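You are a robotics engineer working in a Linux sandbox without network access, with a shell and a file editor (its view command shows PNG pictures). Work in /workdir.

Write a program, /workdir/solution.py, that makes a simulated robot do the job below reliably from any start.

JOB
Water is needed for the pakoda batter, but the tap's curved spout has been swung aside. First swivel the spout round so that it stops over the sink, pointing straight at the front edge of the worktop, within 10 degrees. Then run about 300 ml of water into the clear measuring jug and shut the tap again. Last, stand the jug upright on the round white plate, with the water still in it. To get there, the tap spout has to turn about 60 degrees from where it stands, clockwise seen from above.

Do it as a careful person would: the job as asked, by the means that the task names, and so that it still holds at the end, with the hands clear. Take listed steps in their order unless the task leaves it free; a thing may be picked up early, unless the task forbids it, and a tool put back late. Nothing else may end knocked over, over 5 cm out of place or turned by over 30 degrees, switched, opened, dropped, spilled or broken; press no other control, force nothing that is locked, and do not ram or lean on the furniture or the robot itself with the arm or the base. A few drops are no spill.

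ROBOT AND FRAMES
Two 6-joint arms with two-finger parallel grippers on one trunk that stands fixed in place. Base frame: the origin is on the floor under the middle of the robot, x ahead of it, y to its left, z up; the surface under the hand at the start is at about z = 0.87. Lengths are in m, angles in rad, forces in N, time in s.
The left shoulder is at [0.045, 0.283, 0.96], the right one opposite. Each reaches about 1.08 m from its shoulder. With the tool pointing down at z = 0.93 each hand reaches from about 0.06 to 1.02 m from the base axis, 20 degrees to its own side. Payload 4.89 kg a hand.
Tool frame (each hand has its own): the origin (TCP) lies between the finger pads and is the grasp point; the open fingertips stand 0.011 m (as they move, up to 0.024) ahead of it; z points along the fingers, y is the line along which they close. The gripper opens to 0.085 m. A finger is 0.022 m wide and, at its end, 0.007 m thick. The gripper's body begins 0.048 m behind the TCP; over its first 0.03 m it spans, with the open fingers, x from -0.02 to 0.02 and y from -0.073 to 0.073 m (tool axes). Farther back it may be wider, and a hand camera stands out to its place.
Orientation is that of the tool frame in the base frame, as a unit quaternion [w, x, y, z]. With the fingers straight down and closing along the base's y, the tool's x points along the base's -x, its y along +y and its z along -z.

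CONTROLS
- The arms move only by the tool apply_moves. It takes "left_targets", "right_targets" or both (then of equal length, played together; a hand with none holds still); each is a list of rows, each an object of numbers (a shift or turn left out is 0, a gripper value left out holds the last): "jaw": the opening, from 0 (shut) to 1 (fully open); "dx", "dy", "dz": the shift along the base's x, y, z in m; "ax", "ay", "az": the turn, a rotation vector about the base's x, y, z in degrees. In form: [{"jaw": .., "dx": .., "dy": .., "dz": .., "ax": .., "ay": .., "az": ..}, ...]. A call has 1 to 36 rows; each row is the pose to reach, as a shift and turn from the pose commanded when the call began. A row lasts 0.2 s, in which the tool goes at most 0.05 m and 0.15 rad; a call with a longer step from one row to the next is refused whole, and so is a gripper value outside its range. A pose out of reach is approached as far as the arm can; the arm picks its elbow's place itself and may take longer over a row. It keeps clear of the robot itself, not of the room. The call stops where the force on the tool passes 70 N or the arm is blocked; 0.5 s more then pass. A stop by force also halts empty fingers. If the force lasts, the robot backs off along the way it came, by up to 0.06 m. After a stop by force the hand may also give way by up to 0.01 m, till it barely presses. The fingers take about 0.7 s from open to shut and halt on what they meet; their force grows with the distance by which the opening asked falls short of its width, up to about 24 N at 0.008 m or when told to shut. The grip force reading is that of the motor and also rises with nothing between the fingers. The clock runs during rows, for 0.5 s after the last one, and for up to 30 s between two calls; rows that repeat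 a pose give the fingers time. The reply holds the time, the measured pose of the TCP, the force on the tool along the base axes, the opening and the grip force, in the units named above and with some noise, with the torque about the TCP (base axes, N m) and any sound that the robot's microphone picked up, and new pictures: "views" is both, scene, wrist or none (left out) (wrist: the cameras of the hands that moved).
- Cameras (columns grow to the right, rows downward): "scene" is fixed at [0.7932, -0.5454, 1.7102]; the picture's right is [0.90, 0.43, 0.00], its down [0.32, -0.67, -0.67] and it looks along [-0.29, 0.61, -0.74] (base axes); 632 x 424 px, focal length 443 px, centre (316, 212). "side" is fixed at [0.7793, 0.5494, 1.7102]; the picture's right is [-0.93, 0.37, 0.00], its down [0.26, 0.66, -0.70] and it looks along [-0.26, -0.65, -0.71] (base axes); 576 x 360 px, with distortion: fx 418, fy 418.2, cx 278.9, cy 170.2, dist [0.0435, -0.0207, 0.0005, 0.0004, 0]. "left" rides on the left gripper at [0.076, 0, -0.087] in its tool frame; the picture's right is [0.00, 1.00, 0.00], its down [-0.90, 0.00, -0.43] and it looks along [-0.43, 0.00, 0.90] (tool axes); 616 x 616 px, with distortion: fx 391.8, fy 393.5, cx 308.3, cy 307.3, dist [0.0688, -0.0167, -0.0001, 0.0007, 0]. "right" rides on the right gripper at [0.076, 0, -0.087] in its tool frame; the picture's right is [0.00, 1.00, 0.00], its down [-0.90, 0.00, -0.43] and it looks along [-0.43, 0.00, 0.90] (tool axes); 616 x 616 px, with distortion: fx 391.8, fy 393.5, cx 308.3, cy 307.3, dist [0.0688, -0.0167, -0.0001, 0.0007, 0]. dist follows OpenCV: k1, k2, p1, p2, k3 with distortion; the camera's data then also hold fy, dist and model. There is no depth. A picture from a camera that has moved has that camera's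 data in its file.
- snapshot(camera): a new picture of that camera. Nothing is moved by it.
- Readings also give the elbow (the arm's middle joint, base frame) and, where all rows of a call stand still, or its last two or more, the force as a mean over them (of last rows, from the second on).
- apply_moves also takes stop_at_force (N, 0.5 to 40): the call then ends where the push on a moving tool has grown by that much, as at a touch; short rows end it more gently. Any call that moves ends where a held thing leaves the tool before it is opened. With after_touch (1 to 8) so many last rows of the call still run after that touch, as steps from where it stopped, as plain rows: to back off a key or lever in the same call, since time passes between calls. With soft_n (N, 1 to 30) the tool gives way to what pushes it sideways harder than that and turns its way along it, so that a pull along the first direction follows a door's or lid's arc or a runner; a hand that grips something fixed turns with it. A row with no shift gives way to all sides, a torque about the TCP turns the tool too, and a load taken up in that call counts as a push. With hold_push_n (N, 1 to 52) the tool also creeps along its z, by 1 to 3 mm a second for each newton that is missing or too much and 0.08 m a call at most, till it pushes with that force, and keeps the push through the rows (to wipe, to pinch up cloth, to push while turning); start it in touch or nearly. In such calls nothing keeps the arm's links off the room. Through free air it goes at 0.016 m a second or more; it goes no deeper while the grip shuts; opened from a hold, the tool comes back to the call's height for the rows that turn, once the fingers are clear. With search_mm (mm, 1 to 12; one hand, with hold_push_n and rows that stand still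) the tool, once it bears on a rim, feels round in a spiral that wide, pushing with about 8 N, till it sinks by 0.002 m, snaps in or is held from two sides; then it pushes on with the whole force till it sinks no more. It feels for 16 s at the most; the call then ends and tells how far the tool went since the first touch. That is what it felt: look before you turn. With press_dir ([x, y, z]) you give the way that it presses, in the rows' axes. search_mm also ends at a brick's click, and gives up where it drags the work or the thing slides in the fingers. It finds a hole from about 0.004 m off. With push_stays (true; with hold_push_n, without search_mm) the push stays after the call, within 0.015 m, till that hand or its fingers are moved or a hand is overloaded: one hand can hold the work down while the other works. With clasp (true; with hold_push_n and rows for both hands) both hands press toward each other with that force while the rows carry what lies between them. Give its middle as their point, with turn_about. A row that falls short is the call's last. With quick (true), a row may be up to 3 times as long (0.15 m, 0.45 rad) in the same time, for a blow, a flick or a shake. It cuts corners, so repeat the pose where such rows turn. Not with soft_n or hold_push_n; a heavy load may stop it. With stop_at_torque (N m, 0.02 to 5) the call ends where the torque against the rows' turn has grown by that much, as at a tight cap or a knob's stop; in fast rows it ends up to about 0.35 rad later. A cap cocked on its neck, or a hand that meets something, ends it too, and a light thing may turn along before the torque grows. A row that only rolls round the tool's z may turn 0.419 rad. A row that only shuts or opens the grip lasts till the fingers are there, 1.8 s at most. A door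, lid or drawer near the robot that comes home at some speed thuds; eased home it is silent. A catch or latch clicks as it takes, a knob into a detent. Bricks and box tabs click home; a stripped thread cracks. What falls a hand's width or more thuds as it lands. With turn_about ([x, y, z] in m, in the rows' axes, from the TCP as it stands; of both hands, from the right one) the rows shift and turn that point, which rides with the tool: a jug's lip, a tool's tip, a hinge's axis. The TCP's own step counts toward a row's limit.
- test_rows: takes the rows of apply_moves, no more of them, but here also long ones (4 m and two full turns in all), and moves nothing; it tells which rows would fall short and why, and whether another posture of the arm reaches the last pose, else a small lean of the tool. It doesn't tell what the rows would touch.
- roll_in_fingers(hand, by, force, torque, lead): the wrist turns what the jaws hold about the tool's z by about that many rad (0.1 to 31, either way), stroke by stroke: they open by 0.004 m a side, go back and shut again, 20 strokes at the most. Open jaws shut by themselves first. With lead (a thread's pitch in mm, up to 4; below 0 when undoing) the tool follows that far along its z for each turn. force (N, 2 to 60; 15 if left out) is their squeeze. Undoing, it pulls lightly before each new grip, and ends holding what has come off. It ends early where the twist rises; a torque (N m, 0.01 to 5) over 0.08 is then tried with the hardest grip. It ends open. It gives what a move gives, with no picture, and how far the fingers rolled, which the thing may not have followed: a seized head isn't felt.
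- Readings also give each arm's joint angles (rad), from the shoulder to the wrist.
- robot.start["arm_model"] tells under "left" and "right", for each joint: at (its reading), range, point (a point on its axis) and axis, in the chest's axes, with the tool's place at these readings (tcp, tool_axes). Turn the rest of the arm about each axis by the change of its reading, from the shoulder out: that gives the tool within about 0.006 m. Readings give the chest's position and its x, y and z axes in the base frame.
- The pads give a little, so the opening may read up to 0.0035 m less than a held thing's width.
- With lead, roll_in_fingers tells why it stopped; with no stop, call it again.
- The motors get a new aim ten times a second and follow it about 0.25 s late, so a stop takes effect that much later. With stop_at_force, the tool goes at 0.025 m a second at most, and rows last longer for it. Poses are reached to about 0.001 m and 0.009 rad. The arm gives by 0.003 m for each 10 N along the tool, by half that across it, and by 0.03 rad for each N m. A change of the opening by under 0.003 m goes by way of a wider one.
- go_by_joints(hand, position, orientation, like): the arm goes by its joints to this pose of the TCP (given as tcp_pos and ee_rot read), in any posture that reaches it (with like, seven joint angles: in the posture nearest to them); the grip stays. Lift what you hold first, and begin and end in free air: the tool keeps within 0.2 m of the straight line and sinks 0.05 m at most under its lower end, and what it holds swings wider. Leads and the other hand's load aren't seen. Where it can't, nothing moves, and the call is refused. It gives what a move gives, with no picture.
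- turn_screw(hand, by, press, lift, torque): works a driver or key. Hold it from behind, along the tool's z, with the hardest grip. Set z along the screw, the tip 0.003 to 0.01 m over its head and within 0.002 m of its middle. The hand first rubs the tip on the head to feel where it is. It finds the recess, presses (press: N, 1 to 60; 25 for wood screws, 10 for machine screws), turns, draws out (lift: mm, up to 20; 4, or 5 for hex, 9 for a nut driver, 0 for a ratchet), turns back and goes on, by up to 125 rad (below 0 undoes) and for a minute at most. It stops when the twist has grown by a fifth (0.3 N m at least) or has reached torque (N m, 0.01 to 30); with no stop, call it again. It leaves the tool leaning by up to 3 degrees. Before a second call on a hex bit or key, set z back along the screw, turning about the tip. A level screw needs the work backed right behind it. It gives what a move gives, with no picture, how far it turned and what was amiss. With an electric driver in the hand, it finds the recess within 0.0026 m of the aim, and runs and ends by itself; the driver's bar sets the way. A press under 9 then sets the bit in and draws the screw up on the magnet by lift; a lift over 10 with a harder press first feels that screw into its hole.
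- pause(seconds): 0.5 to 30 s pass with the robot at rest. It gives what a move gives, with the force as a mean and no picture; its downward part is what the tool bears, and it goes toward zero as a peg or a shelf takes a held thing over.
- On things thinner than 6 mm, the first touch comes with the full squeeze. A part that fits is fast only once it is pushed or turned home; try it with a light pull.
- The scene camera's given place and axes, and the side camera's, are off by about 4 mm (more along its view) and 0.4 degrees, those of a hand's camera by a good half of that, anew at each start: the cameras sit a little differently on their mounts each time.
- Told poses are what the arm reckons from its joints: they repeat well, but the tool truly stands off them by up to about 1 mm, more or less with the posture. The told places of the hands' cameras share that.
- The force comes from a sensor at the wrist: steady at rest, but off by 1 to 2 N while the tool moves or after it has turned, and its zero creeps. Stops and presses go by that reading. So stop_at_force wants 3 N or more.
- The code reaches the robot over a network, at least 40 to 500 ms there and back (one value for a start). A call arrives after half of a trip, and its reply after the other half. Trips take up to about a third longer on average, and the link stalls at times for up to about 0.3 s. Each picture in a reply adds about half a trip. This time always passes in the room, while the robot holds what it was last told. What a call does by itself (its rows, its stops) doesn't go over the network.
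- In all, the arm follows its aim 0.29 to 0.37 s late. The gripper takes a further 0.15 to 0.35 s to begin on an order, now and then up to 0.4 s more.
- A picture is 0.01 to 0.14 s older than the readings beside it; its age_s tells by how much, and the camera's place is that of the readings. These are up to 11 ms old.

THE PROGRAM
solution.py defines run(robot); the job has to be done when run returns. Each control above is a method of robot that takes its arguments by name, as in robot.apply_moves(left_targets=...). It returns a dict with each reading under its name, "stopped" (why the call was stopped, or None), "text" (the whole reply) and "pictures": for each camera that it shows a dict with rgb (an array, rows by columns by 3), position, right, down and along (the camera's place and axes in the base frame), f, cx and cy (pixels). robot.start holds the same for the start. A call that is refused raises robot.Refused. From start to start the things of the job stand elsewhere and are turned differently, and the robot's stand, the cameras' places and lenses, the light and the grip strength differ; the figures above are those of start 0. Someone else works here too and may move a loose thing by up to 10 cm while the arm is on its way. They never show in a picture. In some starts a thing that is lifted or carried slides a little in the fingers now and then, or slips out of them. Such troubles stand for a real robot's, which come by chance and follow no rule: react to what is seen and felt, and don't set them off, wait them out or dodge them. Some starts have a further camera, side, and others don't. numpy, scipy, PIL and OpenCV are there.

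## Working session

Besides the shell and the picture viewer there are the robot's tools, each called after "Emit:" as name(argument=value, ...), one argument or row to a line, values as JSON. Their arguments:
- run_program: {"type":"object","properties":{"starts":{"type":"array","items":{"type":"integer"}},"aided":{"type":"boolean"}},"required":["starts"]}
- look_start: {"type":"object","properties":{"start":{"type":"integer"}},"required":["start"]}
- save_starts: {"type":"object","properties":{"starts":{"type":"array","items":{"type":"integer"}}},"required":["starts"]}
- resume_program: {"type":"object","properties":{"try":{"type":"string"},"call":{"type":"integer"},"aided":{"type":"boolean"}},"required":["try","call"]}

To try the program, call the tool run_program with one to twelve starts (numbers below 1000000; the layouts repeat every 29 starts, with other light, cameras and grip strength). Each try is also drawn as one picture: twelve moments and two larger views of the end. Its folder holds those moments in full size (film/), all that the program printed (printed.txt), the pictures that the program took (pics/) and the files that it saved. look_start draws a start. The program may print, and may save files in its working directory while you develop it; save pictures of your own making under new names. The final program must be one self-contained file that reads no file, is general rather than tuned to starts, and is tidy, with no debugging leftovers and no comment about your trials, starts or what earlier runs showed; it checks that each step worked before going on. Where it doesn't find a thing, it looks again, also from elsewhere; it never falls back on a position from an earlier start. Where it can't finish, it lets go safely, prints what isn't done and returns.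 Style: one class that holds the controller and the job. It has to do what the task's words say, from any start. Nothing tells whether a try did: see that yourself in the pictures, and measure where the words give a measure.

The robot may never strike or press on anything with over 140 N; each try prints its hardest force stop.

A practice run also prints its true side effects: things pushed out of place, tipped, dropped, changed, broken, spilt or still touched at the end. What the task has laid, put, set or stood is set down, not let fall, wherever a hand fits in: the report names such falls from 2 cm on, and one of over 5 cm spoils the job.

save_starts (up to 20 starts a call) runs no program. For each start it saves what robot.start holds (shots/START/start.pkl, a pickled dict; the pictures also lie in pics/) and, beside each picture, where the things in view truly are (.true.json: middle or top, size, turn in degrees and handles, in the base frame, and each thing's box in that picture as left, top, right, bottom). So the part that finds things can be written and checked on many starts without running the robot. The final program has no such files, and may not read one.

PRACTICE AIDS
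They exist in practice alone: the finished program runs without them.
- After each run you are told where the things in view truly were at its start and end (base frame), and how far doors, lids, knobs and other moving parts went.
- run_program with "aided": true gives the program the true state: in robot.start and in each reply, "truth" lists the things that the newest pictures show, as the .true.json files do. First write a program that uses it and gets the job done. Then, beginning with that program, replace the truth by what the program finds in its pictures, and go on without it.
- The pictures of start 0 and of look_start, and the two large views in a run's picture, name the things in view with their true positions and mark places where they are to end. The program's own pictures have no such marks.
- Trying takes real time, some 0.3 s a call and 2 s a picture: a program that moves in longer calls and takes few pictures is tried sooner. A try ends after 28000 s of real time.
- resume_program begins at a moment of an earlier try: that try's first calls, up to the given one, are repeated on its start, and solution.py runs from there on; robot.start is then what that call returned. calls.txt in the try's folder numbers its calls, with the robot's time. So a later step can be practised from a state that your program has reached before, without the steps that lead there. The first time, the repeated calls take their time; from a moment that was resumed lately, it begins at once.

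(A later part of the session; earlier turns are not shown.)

View /workdir/v.png

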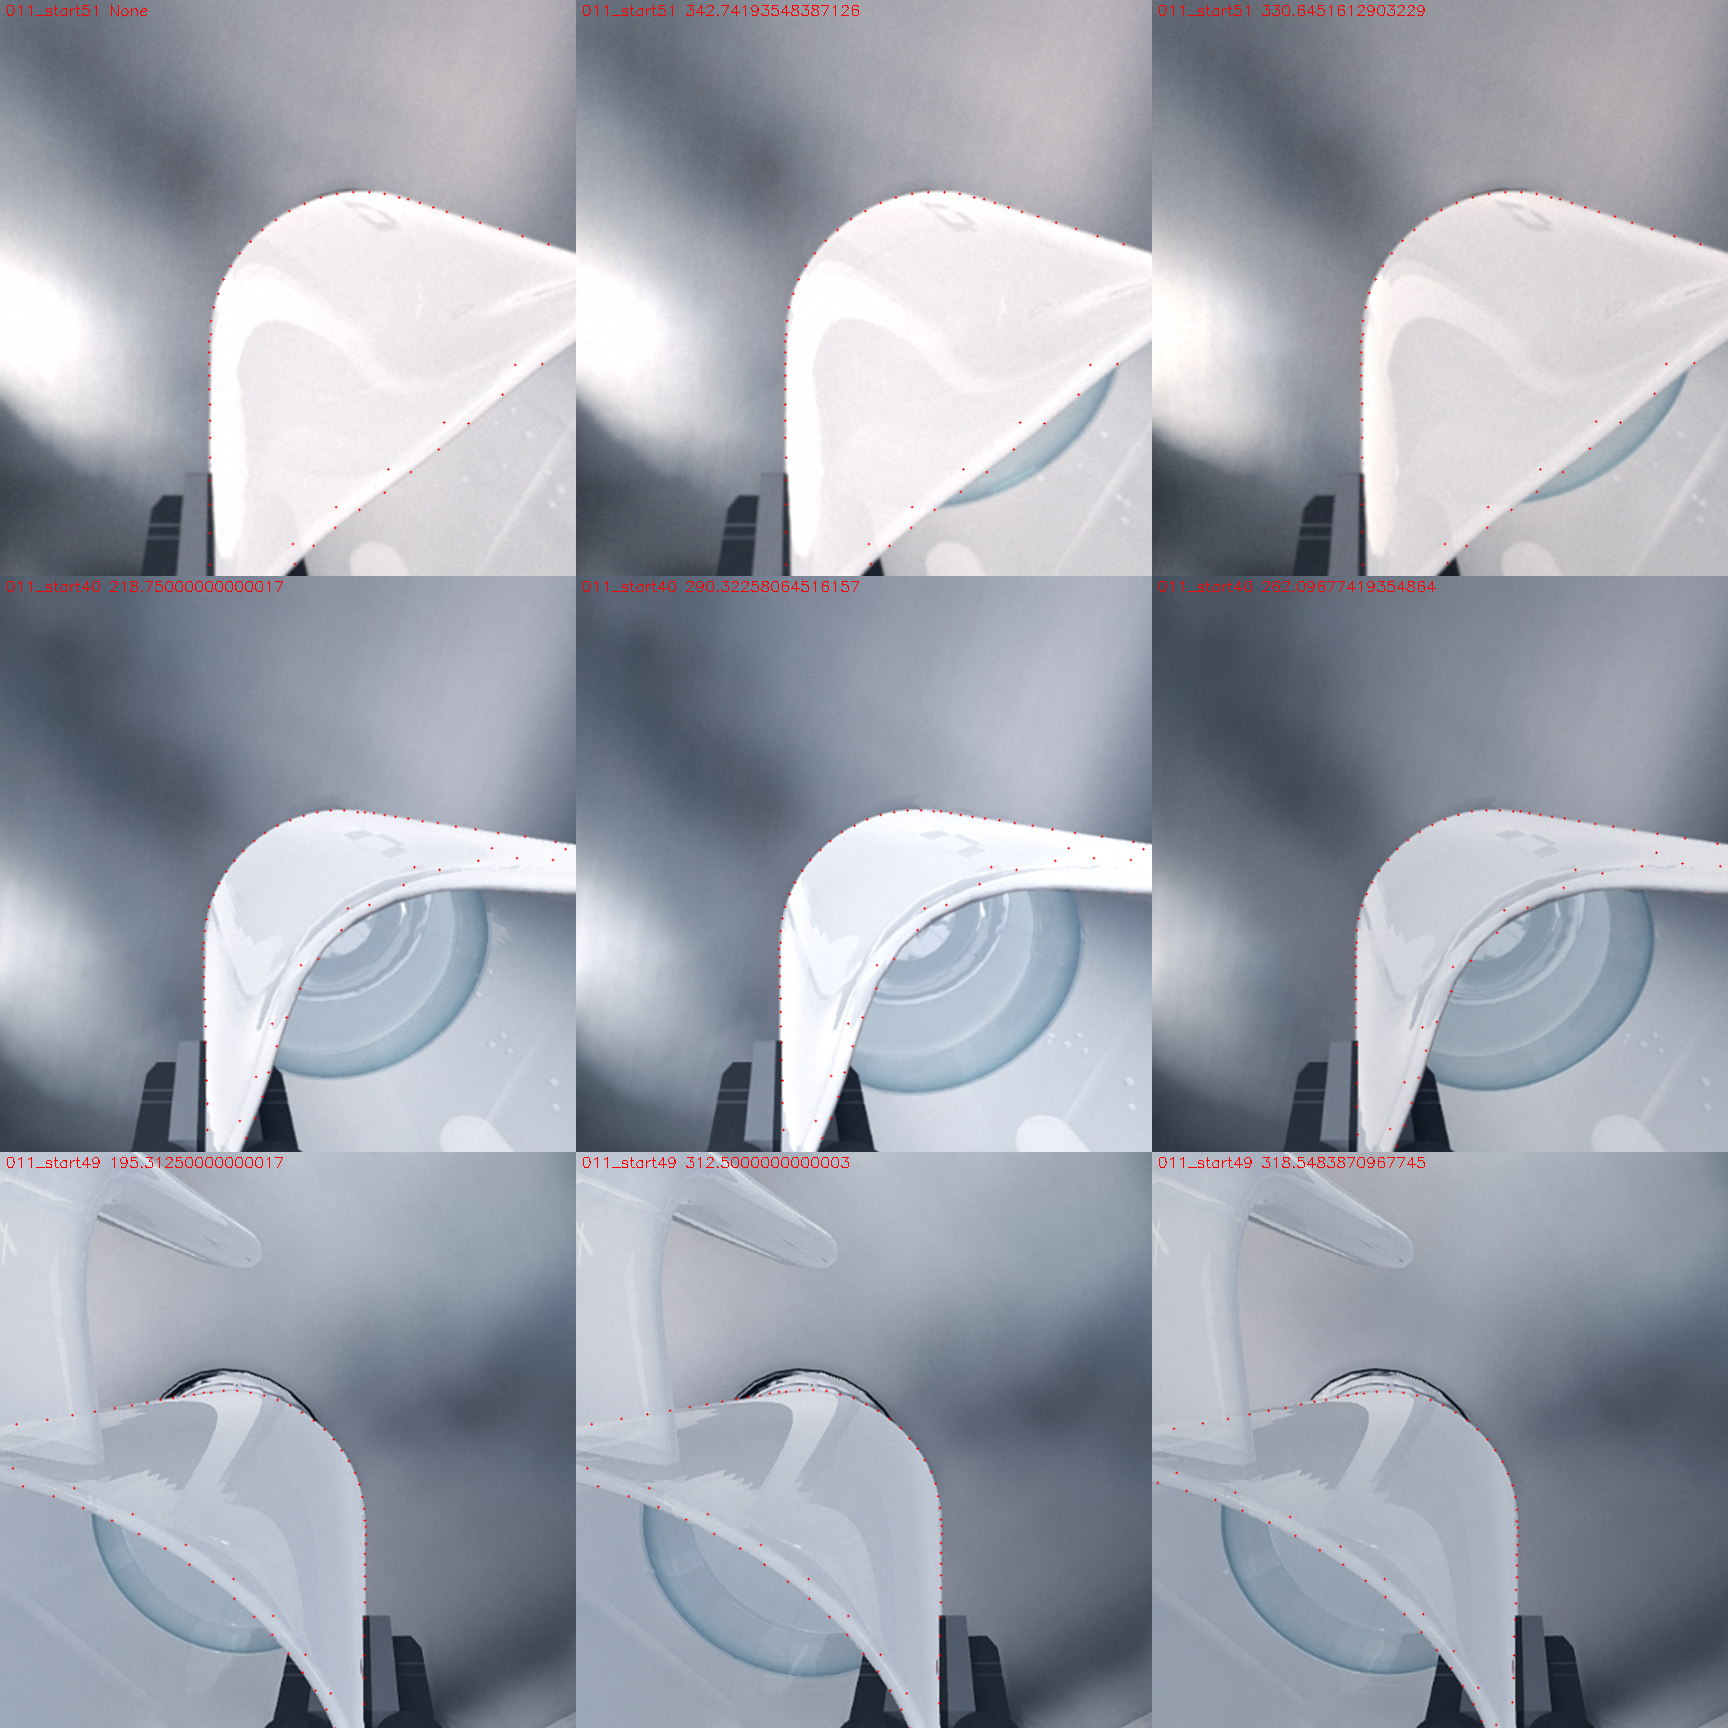

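```bash
cd /workdir; wc -l dev/main.py dev/hook.py; sed -n 1,420p dev/main.py
```

```text
  918 dev/main.py
   49 dev/hook.py
  967 total
"""Swivel the tap's spout over the sink, run 300 ml into the jug and stand the jug on the plate.

Things are found by fitting their outlines to the edges in the pictures. The right hand turns
the spout and works the lever. The left hand pinches the jug's wall at the rim, and its camera
follows the jug in the fingers and reads the water level. Lengths are in m, angles in degrees.
"""
from types import SimpleNamespace

import cv2
import numpy as np
from scipy.ndimage import gaussian_filter1d
from scipy.spatial.transform import Rotation

UP = np.array([0.0, 0.0, 1.0])
WORKTOP_Z = 0.87
WANTED_ML = 300.0

# The robot.
SHOULDERS = {"left": np.array([0.06, 0.42, 0.96]), "right": np.array([0.06, -0.42, 0.96])}
TOOL_DOWN = np.diag([-1.0, 1.0, -1.0])
CAMERA_PLACE = np.array([0.076, 0.0, -0.087])
CAMERA_LEAN = 25.5
FULL_OPENING = 0.085
MAX_ROWS = 36

# The sink unit, in the tap's frame: origin on the worktop under the spout's pivot, x toward the wall.
SPOUT_REACH = 0.19
SPOUT_BEND_Z = 0.253
SPOUT_OUTLET_Z = 0.204
PIPE_RADIUS = 0.011
LEVER_HUB = np.array([0.0, -0.0585, 0.052])
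LEVER_PIN = np.array([[0.0, 0.0, 0.02], [0.0, -0.006, 0.10]])
LEVER_OPEN = 20.0
LEVER_PRESSED_SHUT = -5.0
SINK_FLOOR_Z = -0.172
SINK_ENTRY = np.array([-0.28, -0.06, 0.0])
FLOW_GUESS = 0.34  # ml for each degree of the lever and each row that it stays there

# The jug, in its own frame: origin in the middle of its foot, x toward the handle.
JUG_HEIGHT = 0.145
JUG_MARK_HEIGHTS = (0.003, 0.0195, 0.0355, 0.051, 0.0655, 0.0795)
JUG_MARK_ML = (0.0, 125.0, 250.0, 375.0, 500.0, 625.0)
WATER_LEVELS = np.arange(0.006, 0.075, 0.00025)
PINCH_RADIUS = 0.057
CARRY_HEIGHT = 0.035

PLATE_RADIUS = 0.10
PLATE_RIM_Z = 0.019
PLATE_FLAT_Z = 0.006

FINE = 0.001  # tolerance at which a finished fit is judged


# ---------------------------------------------------------------- geometry

def unit(vector):
    vector = np.asarray(vector, float)
    return vector / (np.linalg.norm(vector, axis=-1, keepdims=True) + 1e-12)


def turn(axis, degrees):
    """Rotation matrix, or a stack of them, about the x, y or z axis."""
    vectors = np.asarray(degrees, float)[..., None] * np.eye(3)["xyz".index(axis)]
    return Rotation.from_rotvec(vectors, degrees=True).as_matrix()


def wrap(degrees):
    return (degrees + 180.0) % 360.0 - 180.0


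def bearing_of(vector):
    return np.degrees(np.arctan2(vector[1], vector[0]))


def compose(outer, inner):
    """Poses are pairs of a position and a rotation matrix."""
    return outer[0] + outer[1] @ inner[0], outer[1] @ inner[1]


def inverse(pose):
    return -pose[1].T @ pose[0], pose[1].T


def raised(pose, height):
    return pose[0] + height * UP, pose[1]


def drawn_back(pose, distance):
    return pose[0] - distance * pose[1][:, 2], pose[1]


def pointing(heading, pitch):
    """Tool rotation with the fingers along this heading, pitched down, and the camera underneath."""
    return turn("z", heading) @ turn("y", pitch - 90) @ TOOL_DOWN


def camera_pose(eye, target):
    """Tool pose that puts the hand's camera at eye and has it look at target."""
    sight = unit(target - eye)
    rotation = pointing(bearing_of(sight), np.degrees(np.arcsin(-sight[2])) + CAMERA_LEAN)
    return eye - rotation @ CAMERA_PLACE, rotation


def reach_margin(hand, pose):
    """How much further the arm could stretch at this pose."""
    wrist = drawn_back(pose, 0.242)[0] - SHOULDERS[hand]
    swing = np.degrees(np.arcsin(min(0.1333 / np.hypot(wrist[0], wrist[1]), 1.0)))
    outward, across, _ = turn("z", bearing_of(wrist) + (swing if hand == "left" else -swing)).T
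    forearm_end = wrist - 0.0997 * unit(np.cross(pose[1][:, 2], across))
    return 0.817 - np.hypot(forearm_end @ outward, forearm_end[2])


def interpolate(start, waypoints, step):
    poses = []
    for end in waypoints:
        shift = end[0] - start[0]
        spin = Rotation.from_matrix(end[1] @ start[1].T).as_rotvec()
        count = int(np.ceil(max(np.linalg.norm(shift) / step, np.linalg.norm(spin) / 0.12, 1)))
        poses += [(start[0] + share * shift, Rotation.from_rotvec(share * spin).as_matrix() @ start[1])
                  for share in np.arange(1, count + 1) / count]
        start = end
    return poses


def grid(*axes):
    return np.stack(np.meshgrid(*axes, indexing="ij"), -1).reshape(-1, len(axes))


def span(half_width, step):
    count = int(round(half_width / step))
    return step * np.arange(-count, count + 1)


# ---------------------------------------------------------------- pictures

def make_view(picture):
    """Camera model of a picture, with its thin edges as weighted double-angle vectors."""
    rgb = np.asarray(picture["rgb"], np.float32)
    smooth = cv2.GaussianBlur(rgb, (0, 0), 1.1) * np.float32(230 / max(np.percentile(rgb, 97), 60))
    gx = cv2.Sobel(smooth, cv2.CV_32F, 1, 0) / 8
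    gy = cv2.Sobel(smooth, cv2.CV_32F, 0, 1) / 8
    cos2, sin2 = (gx * gx - gy * gy).mean(2), 2 * (gx * gy).mean(2)
    power, normal = np.hypot(cos2, sin2), np.arctan2(sin2, cos2) / 2
    rows, cols = np.indices(power.shape, dtype=np.float32)
    ridge = np.ones(power.shape, bool)
    for side in (1, -1):
        ridge &= power >= cv2.remap(power, cols + side * np.cos(normal), rows + side * np.sin(normal),
                                    cv2.INTER_LINEAR, borderMode=cv2.BORDER_REPLICATE)
    weight = ridge / (power + 2.5 ** 2)
    return SimpleNamespace(
        rgb=rgb, edges=np.dstack([cos2 * weight, sin2 * weight]).astype(np.float32), blurred={},
        eye=np.array(picture["position"], float),
        axes=np.array([picture["right"], picture["down"], picture["along"]], float),
        focal=np.array([picture["f"], picture.get("fy", picture["f"])], float),
        centre=np.array([picture["cx"], picture["cy"]], float),
        dist=np.array(picture.get("dist", np.zeros(5)), float))


def project(view, points):
    """Pixels of base-frame points; points outside the lens's field land far off the picture."""
    local = (points - view.eye) @ view.axes.T
    depth = np.maximum(local[..., 2], 1e-3)
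    x, y = local[..., 0] / depth, local[..., 1] / depth
    r2 = np.minimum(x * x + y * y, 2.5)
    k1, k2, p1, p2, k3 = view.dist
    gain = 1 + r2 * (k1 + r2 * (k2 + r2 * k3))
    u = x * gain + 2 * p1 * x * y + p2 * (r2 + 2 * x * x)
    v = y * gain + 2 * p2 * x * y + p1 * (r2 + 2 * y * y)
    return np.where((r2 < 2.5)[..., None], np.stack([u, v], -1) * view.focal + view.centre, -1e3)


def sample(image, pixels):
    """Bilinear look-up at a 2-D array of pixels; zero outside the image."""
    return cv2.remap(image, pixels.astype(np.float32), None, cv2.INTER_LINEAR)


def edge_match(view, points, tangents, blur):
    """How well each outline point lies on an edge of its own direction (about 0 to 1)."""
    if blur not in view.blurred:
        view.blurred[blur] = cv2.GaussianBlur(view.edges, (0, 0), blur) * np.float32(blur * np.sqrt(2 * np.pi))
    pixels = project(view, points)
    along = unit(project(view, points + 0.001 * tangents) - pixels)
    found = sample(view.blurred[blur], pixels)
    tx, ty = along[..., 0], along[..., 1]
    return np.clip(found[..., 0] * (ty * ty - tx * tx) - 2 * found[..., 1] * tx * ty, -0.3, 1.1)


# ---------------------------------------------------------------- outlines
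# An outline maps eye positions (n, 3) in a thing's own frame to a list of (points, tangents).

def curve(points):
    points = np.asarray(points, float)
    return points, unit(np.gradient(points, axis=-2))


def round_points(bearings, radius, height):
    bearings, radius, height = np.broadcast_arrays(np.radians(bearings), radius, height)
    return np.stack([radius * np.cos(bearings), radius * np.sin(bearings), height], -1)


def rectangle(x0, x1, y0, y1, height, corner):
    return ([curve(np.linspace([x0 + corner, y, height], [x1 - corner, y, height], 14)) for y in (y0, y1)]
            + [curve(np.linspace([x, y0 + corner, height], [x, y1 - corner, height], 14)) for x in (x0, x1)])


def tube(eyes, centres, radius):
    """Both silhouettes of a tube; radius may be three half-axes."""
    centres, tangents = curve(centres)
    across = unit(np.cross(tangents, centres - eyes[:, None]))
    offset = across * np.linalg.norm(across * radius, axis=-1, keepdims=True)
    return [(centres + offset, tangents), (centres - offset, tangents)]


def riser_line():
    return np.linspace([0, 0, 0.10], [0, 0, SPOUT_BEND_Z], 10)


def spout_line():
    angle, bend = np.radians(np.linspace(20, 180, 22)), SPOUT_REACH / 2
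    arc = np.stack([bend * (np.cos(angle) - 1), 0 * angle, SPOUT_BEND_Z + bend * np.sin(angle)], -1)
    drop = np.linspace([-SPOUT_REACH, 0, SPOUT_BEND_Z - 0.01], [-SPOUT_REACH, 0, SPOUT_OUTLET_Z + 0.005], 4)
    return np.vstack([riser_line(), arc, drop])


def sink_outline(eyes):
    return (rectangle(-0.460, 0.047, -0.269, 0.268, 0.002, 0.03)
            + rectangle(-0.424, -0.054, -0.231, 0.228, 0.004, 0.05) + tube(eyes, riser_line(), PIPE_RADIUS))


def spout_outline(eyes):
    return tube(eyes, spout_line(), PIPE_RADIUS)


def lever_outline(eyes):
    return tube(eyes, np.linspace(*LEVER_PIN, 24), np.linspace(0.0048, 0.0036, 24)[:, None])


def plate_outline(eyes):
    return [curve(round_points(np.arange(0, 360, 7.5), PLATE_RADIUS, PLATE_RIM_Z))]


def jug_radius(height):
    return 0.0502 + 0.009 * height / JUG_HEIGHT


def jug_curve(bearings, radius, height, lip=0.011):
    """Curve on the jug, bulging at the pouring lip opposite the handle."""
    bulge = np.sin(np.clip(1 - np.abs(wrap(bearings - 180)) / 35, 0, 1) * np.pi / 2) ** 2
    bulge = bulge * np.clip((height - 0.11) / (JUG_HEIGHT - 0.11), 0, 1) ** 2
    return curve(round_points(bearings, radius + lip * bulge, height))


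def jug_wall(eyes, lip=0.011):
    """The two side silhouettes and the near part of the foot."""
    facing = bearing_of(eyes.T)[:, None]
    ratio = jug_radius(eyes[:, 2]) / np.hypot(eyes[:, 0], eyes[:, 1])
    half = np.degrees(np.arccos(np.clip(ratio, -1, 0.95)))[:, None]
    heights = np.linspace(0.008, 0.125, 14)
    return ([jug_curve(facing + side * half, jug_radius(heights), heights, lip) for side in (1, -1)]
            + [jug_curve(facing + half * np.linspace(-1, 1, 18), 0.0498, 0.001)])


def jug_body_outline(eyes):
    """The jug without handle and lip, the same from all sides."""
    return jug_wall(eyes, 0.0) + [jug_curve(np.arange(0, 360, 10.0), 0.0596, JUG_HEIGHT, 0.0)]


def jug_outline(eyes):
    handle = [[0.066, 0, 0.131], [0.074, 0, 0.131], [0.082, 0, 0.129], [0.089, 0, 0.124], [0.093, 0, 0.116]]
    handle += [[0.0935, 0, z] for z in np.linspace(0.106, 0.032, 9)]
    return (jug_wall(eyes) + [jug_curve(np.arange(0, 360, 6.0), 0.0596, JUG_HEIGHT)]
            + tube(eyes, handle, np.array([0.0055, 0.0115, 0.0055])))


def held_jug_outline(eyes):
    """What the hand's own camera sees of the jug in its fingers: the wall and the near rim."""
    facing = bearing_of(eyes.T)[:, None]
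    return jug_wall(eyes) + [jug_curve(facing + np.linspace(-57, 57, 32), 0.058, JUG_HEIGHT),
                             jug_curve(facing + np.linspace(-92, 92, 26), 0.0596, JUG_HEIGHT - 0.001)]


# ---------------------------------------------------------------- fitting

def placed(outline, view, positions, rotations):
    """Base-frame points and tangents of an outline, for a stack of poses."""
    parts = outline(np.einsum("nji,nj->ni", rotations, view.eye - positions))
    points, tangents = (
        np.concatenate([np.broadcast_to(part[k], (len(positions),) + part[0].shape[-2:]) for part in parts], 1)
        @ rotations.transpose(0, 2, 1) for k in (0, 1))
    return points + positions[:, None], tangents


def match(views, outline, positions, rotations, tolerance):
    """Mean edge match for each view and pose, forgiving errors of about `tolerance`."""
    scores = np.zeros((len(views), len(positions)))
    for index, view in enumerate(views):
        wanted = tolerance * view.focal[0] / max(np.linalg.norm(positions.mean(0) - view.eye), 0.2)
        blur = min((1.2, 2.0, 3.2, 5.0, 8.0, 13.0), key=lambda size: abs(np.log(size / wanted)))
        for first in range(0, len(positions), 1000):
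            block = slice(first, first + 1000)
            points, tangents = placed(outline, view, positions[block], rotations[block])
            scores[index, block] = edge_match(view, points, tangents, blur).mean(1)
    return scores


def fit(views, outline, pose_of, candidates, spread, tolerance, keep=1, likely=np.inf):
    """Refine the best few candidates from coarse to fine; return the best parameters and their match.

    pose_of maps parameters (n, k) to positions and rotations. `likely` gives, for each parameter,
    the distance from zero that is cheap; the default prefers none.
    """
    def score(parameters, forgiven):
        penalty = 0.004 * ((parameters / likely) ** 2).sum(1)
        return match(views, outline, *pose_of(parameters), forgiven).mean(0) - penalty

    candidates, spread = np.atleast_2d(candidates), np.asarray(spread, float)
    ranks = score(candidates, tolerance)
    random = np.random.default_rng(0)
    results = []
    for _ in range(keep):
        best, cover = candidates[ranks.argmax()], np.diag(spread ** 2)
        ranks[(np.abs(candidates - best) <= 2.5 * spread).all(1)] = -np.inf
        for scale in np.geomspace(1.0, 0.1, 12):
            trials = random.multivariate_normal(best, cover, 50 * len(spread))
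            elite = trials[np.argsort(-score(trials, tolerance * scale))[:5 * len(spread)]]
            cover = 0.35 * cover + 0.65 * (elite - best).T @ (elite - best) / len(elite)
            best = elite.mean(0)
        results.append(best)
    best = results[score(np.array(results), 2 * FINE).argmax()]
    return best, match(views, outline, *pose_of(best[None]), FINE).mean()


def locate(views, outline, height, candidates):
    """Find a thing that stands at this height; candidates hold x, y and perhaps a turn.

    The cameras disagree by a few millimetres, so after a joint search each view is fitted alone.
    Returns the weighted mean of those fits and the match in each view.
    """
    def pose_of(parameters):
        turns = parameters[:, 2] if parameters.shape[1] > 2 else np.zeros(len(parameters))
        return np.column_stack([parameters[:, :2], np.full(len(parameters), height)]), turn("z", turns)

    spread = np.array([0.008, 0.008, 1.5])[:np.shape(candidates)[1]]
    joint, _ = fit(views, outline, pose_of, candidates, spread, 0.008, keep=min(4, len(candidates)))
    fits, scores = map(np.array, zip(*[fit([view], outline, pose_of, joint, spread / 2, 0.004) for view in views]))
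    distances = np.array([np.linalg.norm(view.eye - [joint[0], joint[1], height]) for view in views])
    weights = np.clip(scores - 0.2, 1e-3, 0.3) ** 2 / (0.003 + 0.006 * distances) ** 2
    return weights @ fits / weights.sum(), scores


def best_turn(views, outline, pose, axis, angles, slack=0.006, tolerance=0.002):
    """The turn about the pose's own axis that fits best, each view being free to shift by `slack`."""
    shifts = span(slack, slack / 2)
    trials = grid(angles, shifts, shifts, shifts[1:-1])
    scores = match(views, outline, pose[0] + trials[:, 1:], pose[1] @ turn(axis, trials[:, 0]), tolerance)
    profile = scores.reshape(len(views), len(angles), -1).max(2).mean(0)
    return angles[profile.argmax()], profile.max()


def water_profile(view, jug):
    """For each level, how sharply the jug's far wall turns from white above to teal below."""
    eye, upright = jug[1].T @ (view.eye - jug[0]), jug[1][2]
    bearings = bearing_of(eye) + np.arange(135, 226.0)
    heights = WATER_LEVELS[:, None] - round_points(bearings, 0.051, 0.0) @ upright / upright[2]
    points = jug[0] + round_points(bearings, jug_radius(heights) - 0.0017, heights) @ jug[1].T
    redness = np.log(sample(view.rgb, project(view, points)) + 5) @ [1.0, -0.5, -0.5]
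    steps = 7.5 * gaussian_filter1d(gaussian_filter1d(redness, 3, axis=1), 3, axis=0, order=1, mode="nearest")
    return np.median(steps, axis=1)


def water_in(profile):
    """Millilitres that a water profile shows, or None where it has no clear water line."""
    level = WATER_LEVELS[profile.argmax()]
    rival = profile[np.abs(WATER_LEVELS - level) > 0.004].max()
    if profile.max() < max(0.007, 1.5 * rival):
        return None
    return float(np.interp(level, JUG_MARK_HEIGHTS, JUG_MARK_ML))


def lever_angles(dose):
    """Lever angles, row by row, that open and shut the tap and add up to `dose` degrees."""
    for count in range(1, MAX_ROWS - 4):
        rows = np.arange(count)
        angles = np.minimum(LEVER_OPEN, 7.0 * np.minimum(rows + 1, count - rows))
        if angles.sum() >= dose:
            break
    return angles * min(1.0, dose / angles.sum())


class JugFiller:
    """The controller and the job. A step that fails raises RuntimeError."""

    def __init__(self, robot):
        self.robot = robot
        self.reply = robot.start
        self.commanded = {hand: self.pose(hand) for hand in SHOULDERS}
        self.room_cameras = [name for name in ("scene", "side") if name in robot.start["pictures"]]
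        self.tap = None         # pose of the tap's frame
        self.plate = None       # middle of the plate's flat
        self.hold = None        # how the jug sits in the left hand, while it does
        self.on_lever = False
        self.water = 0.0        # ml in the jug
        self.flow = FLOW_GUESS
        self.to_do = ["turn the spout", "fill the jug", "stand the jug on the plate"]

    # ------------------------------------------------------------ controller

    def pose(self, hand):
        w, x, y, z = self.reply[hand + "_ee_rot"]
        return np.array(self.reply[hand + "_tcp_pos"], float), Rotation.from_quat([x, y, z, w]).as_matrix()

    def play(self, hand, poses, jaw=None, **options):
        """Send one call of rows; return why it was stopped, if it was."""
        origin, rows = self.commanded[hand], []
        for position, rotation in poses:
            spin = Rotation.from_matrix(rotation @ origin[1].T).as_rotvec(degrees=True)
            row = dict(zip(("dx", "dy", "dz", "ax", "ay", "az"), map(float, [*(position - origin[0]), *spin])))
            rows.append(row if jaw is None else dict(row, jaw=jaw / FULL_OPENING))
        self.reply = self.robot.apply_moves(**{hand + "_targets": rows}, **options)
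        self.commanded[hand] = self.pose(hand) if self.reply["stopped"] else poses[-1]
```

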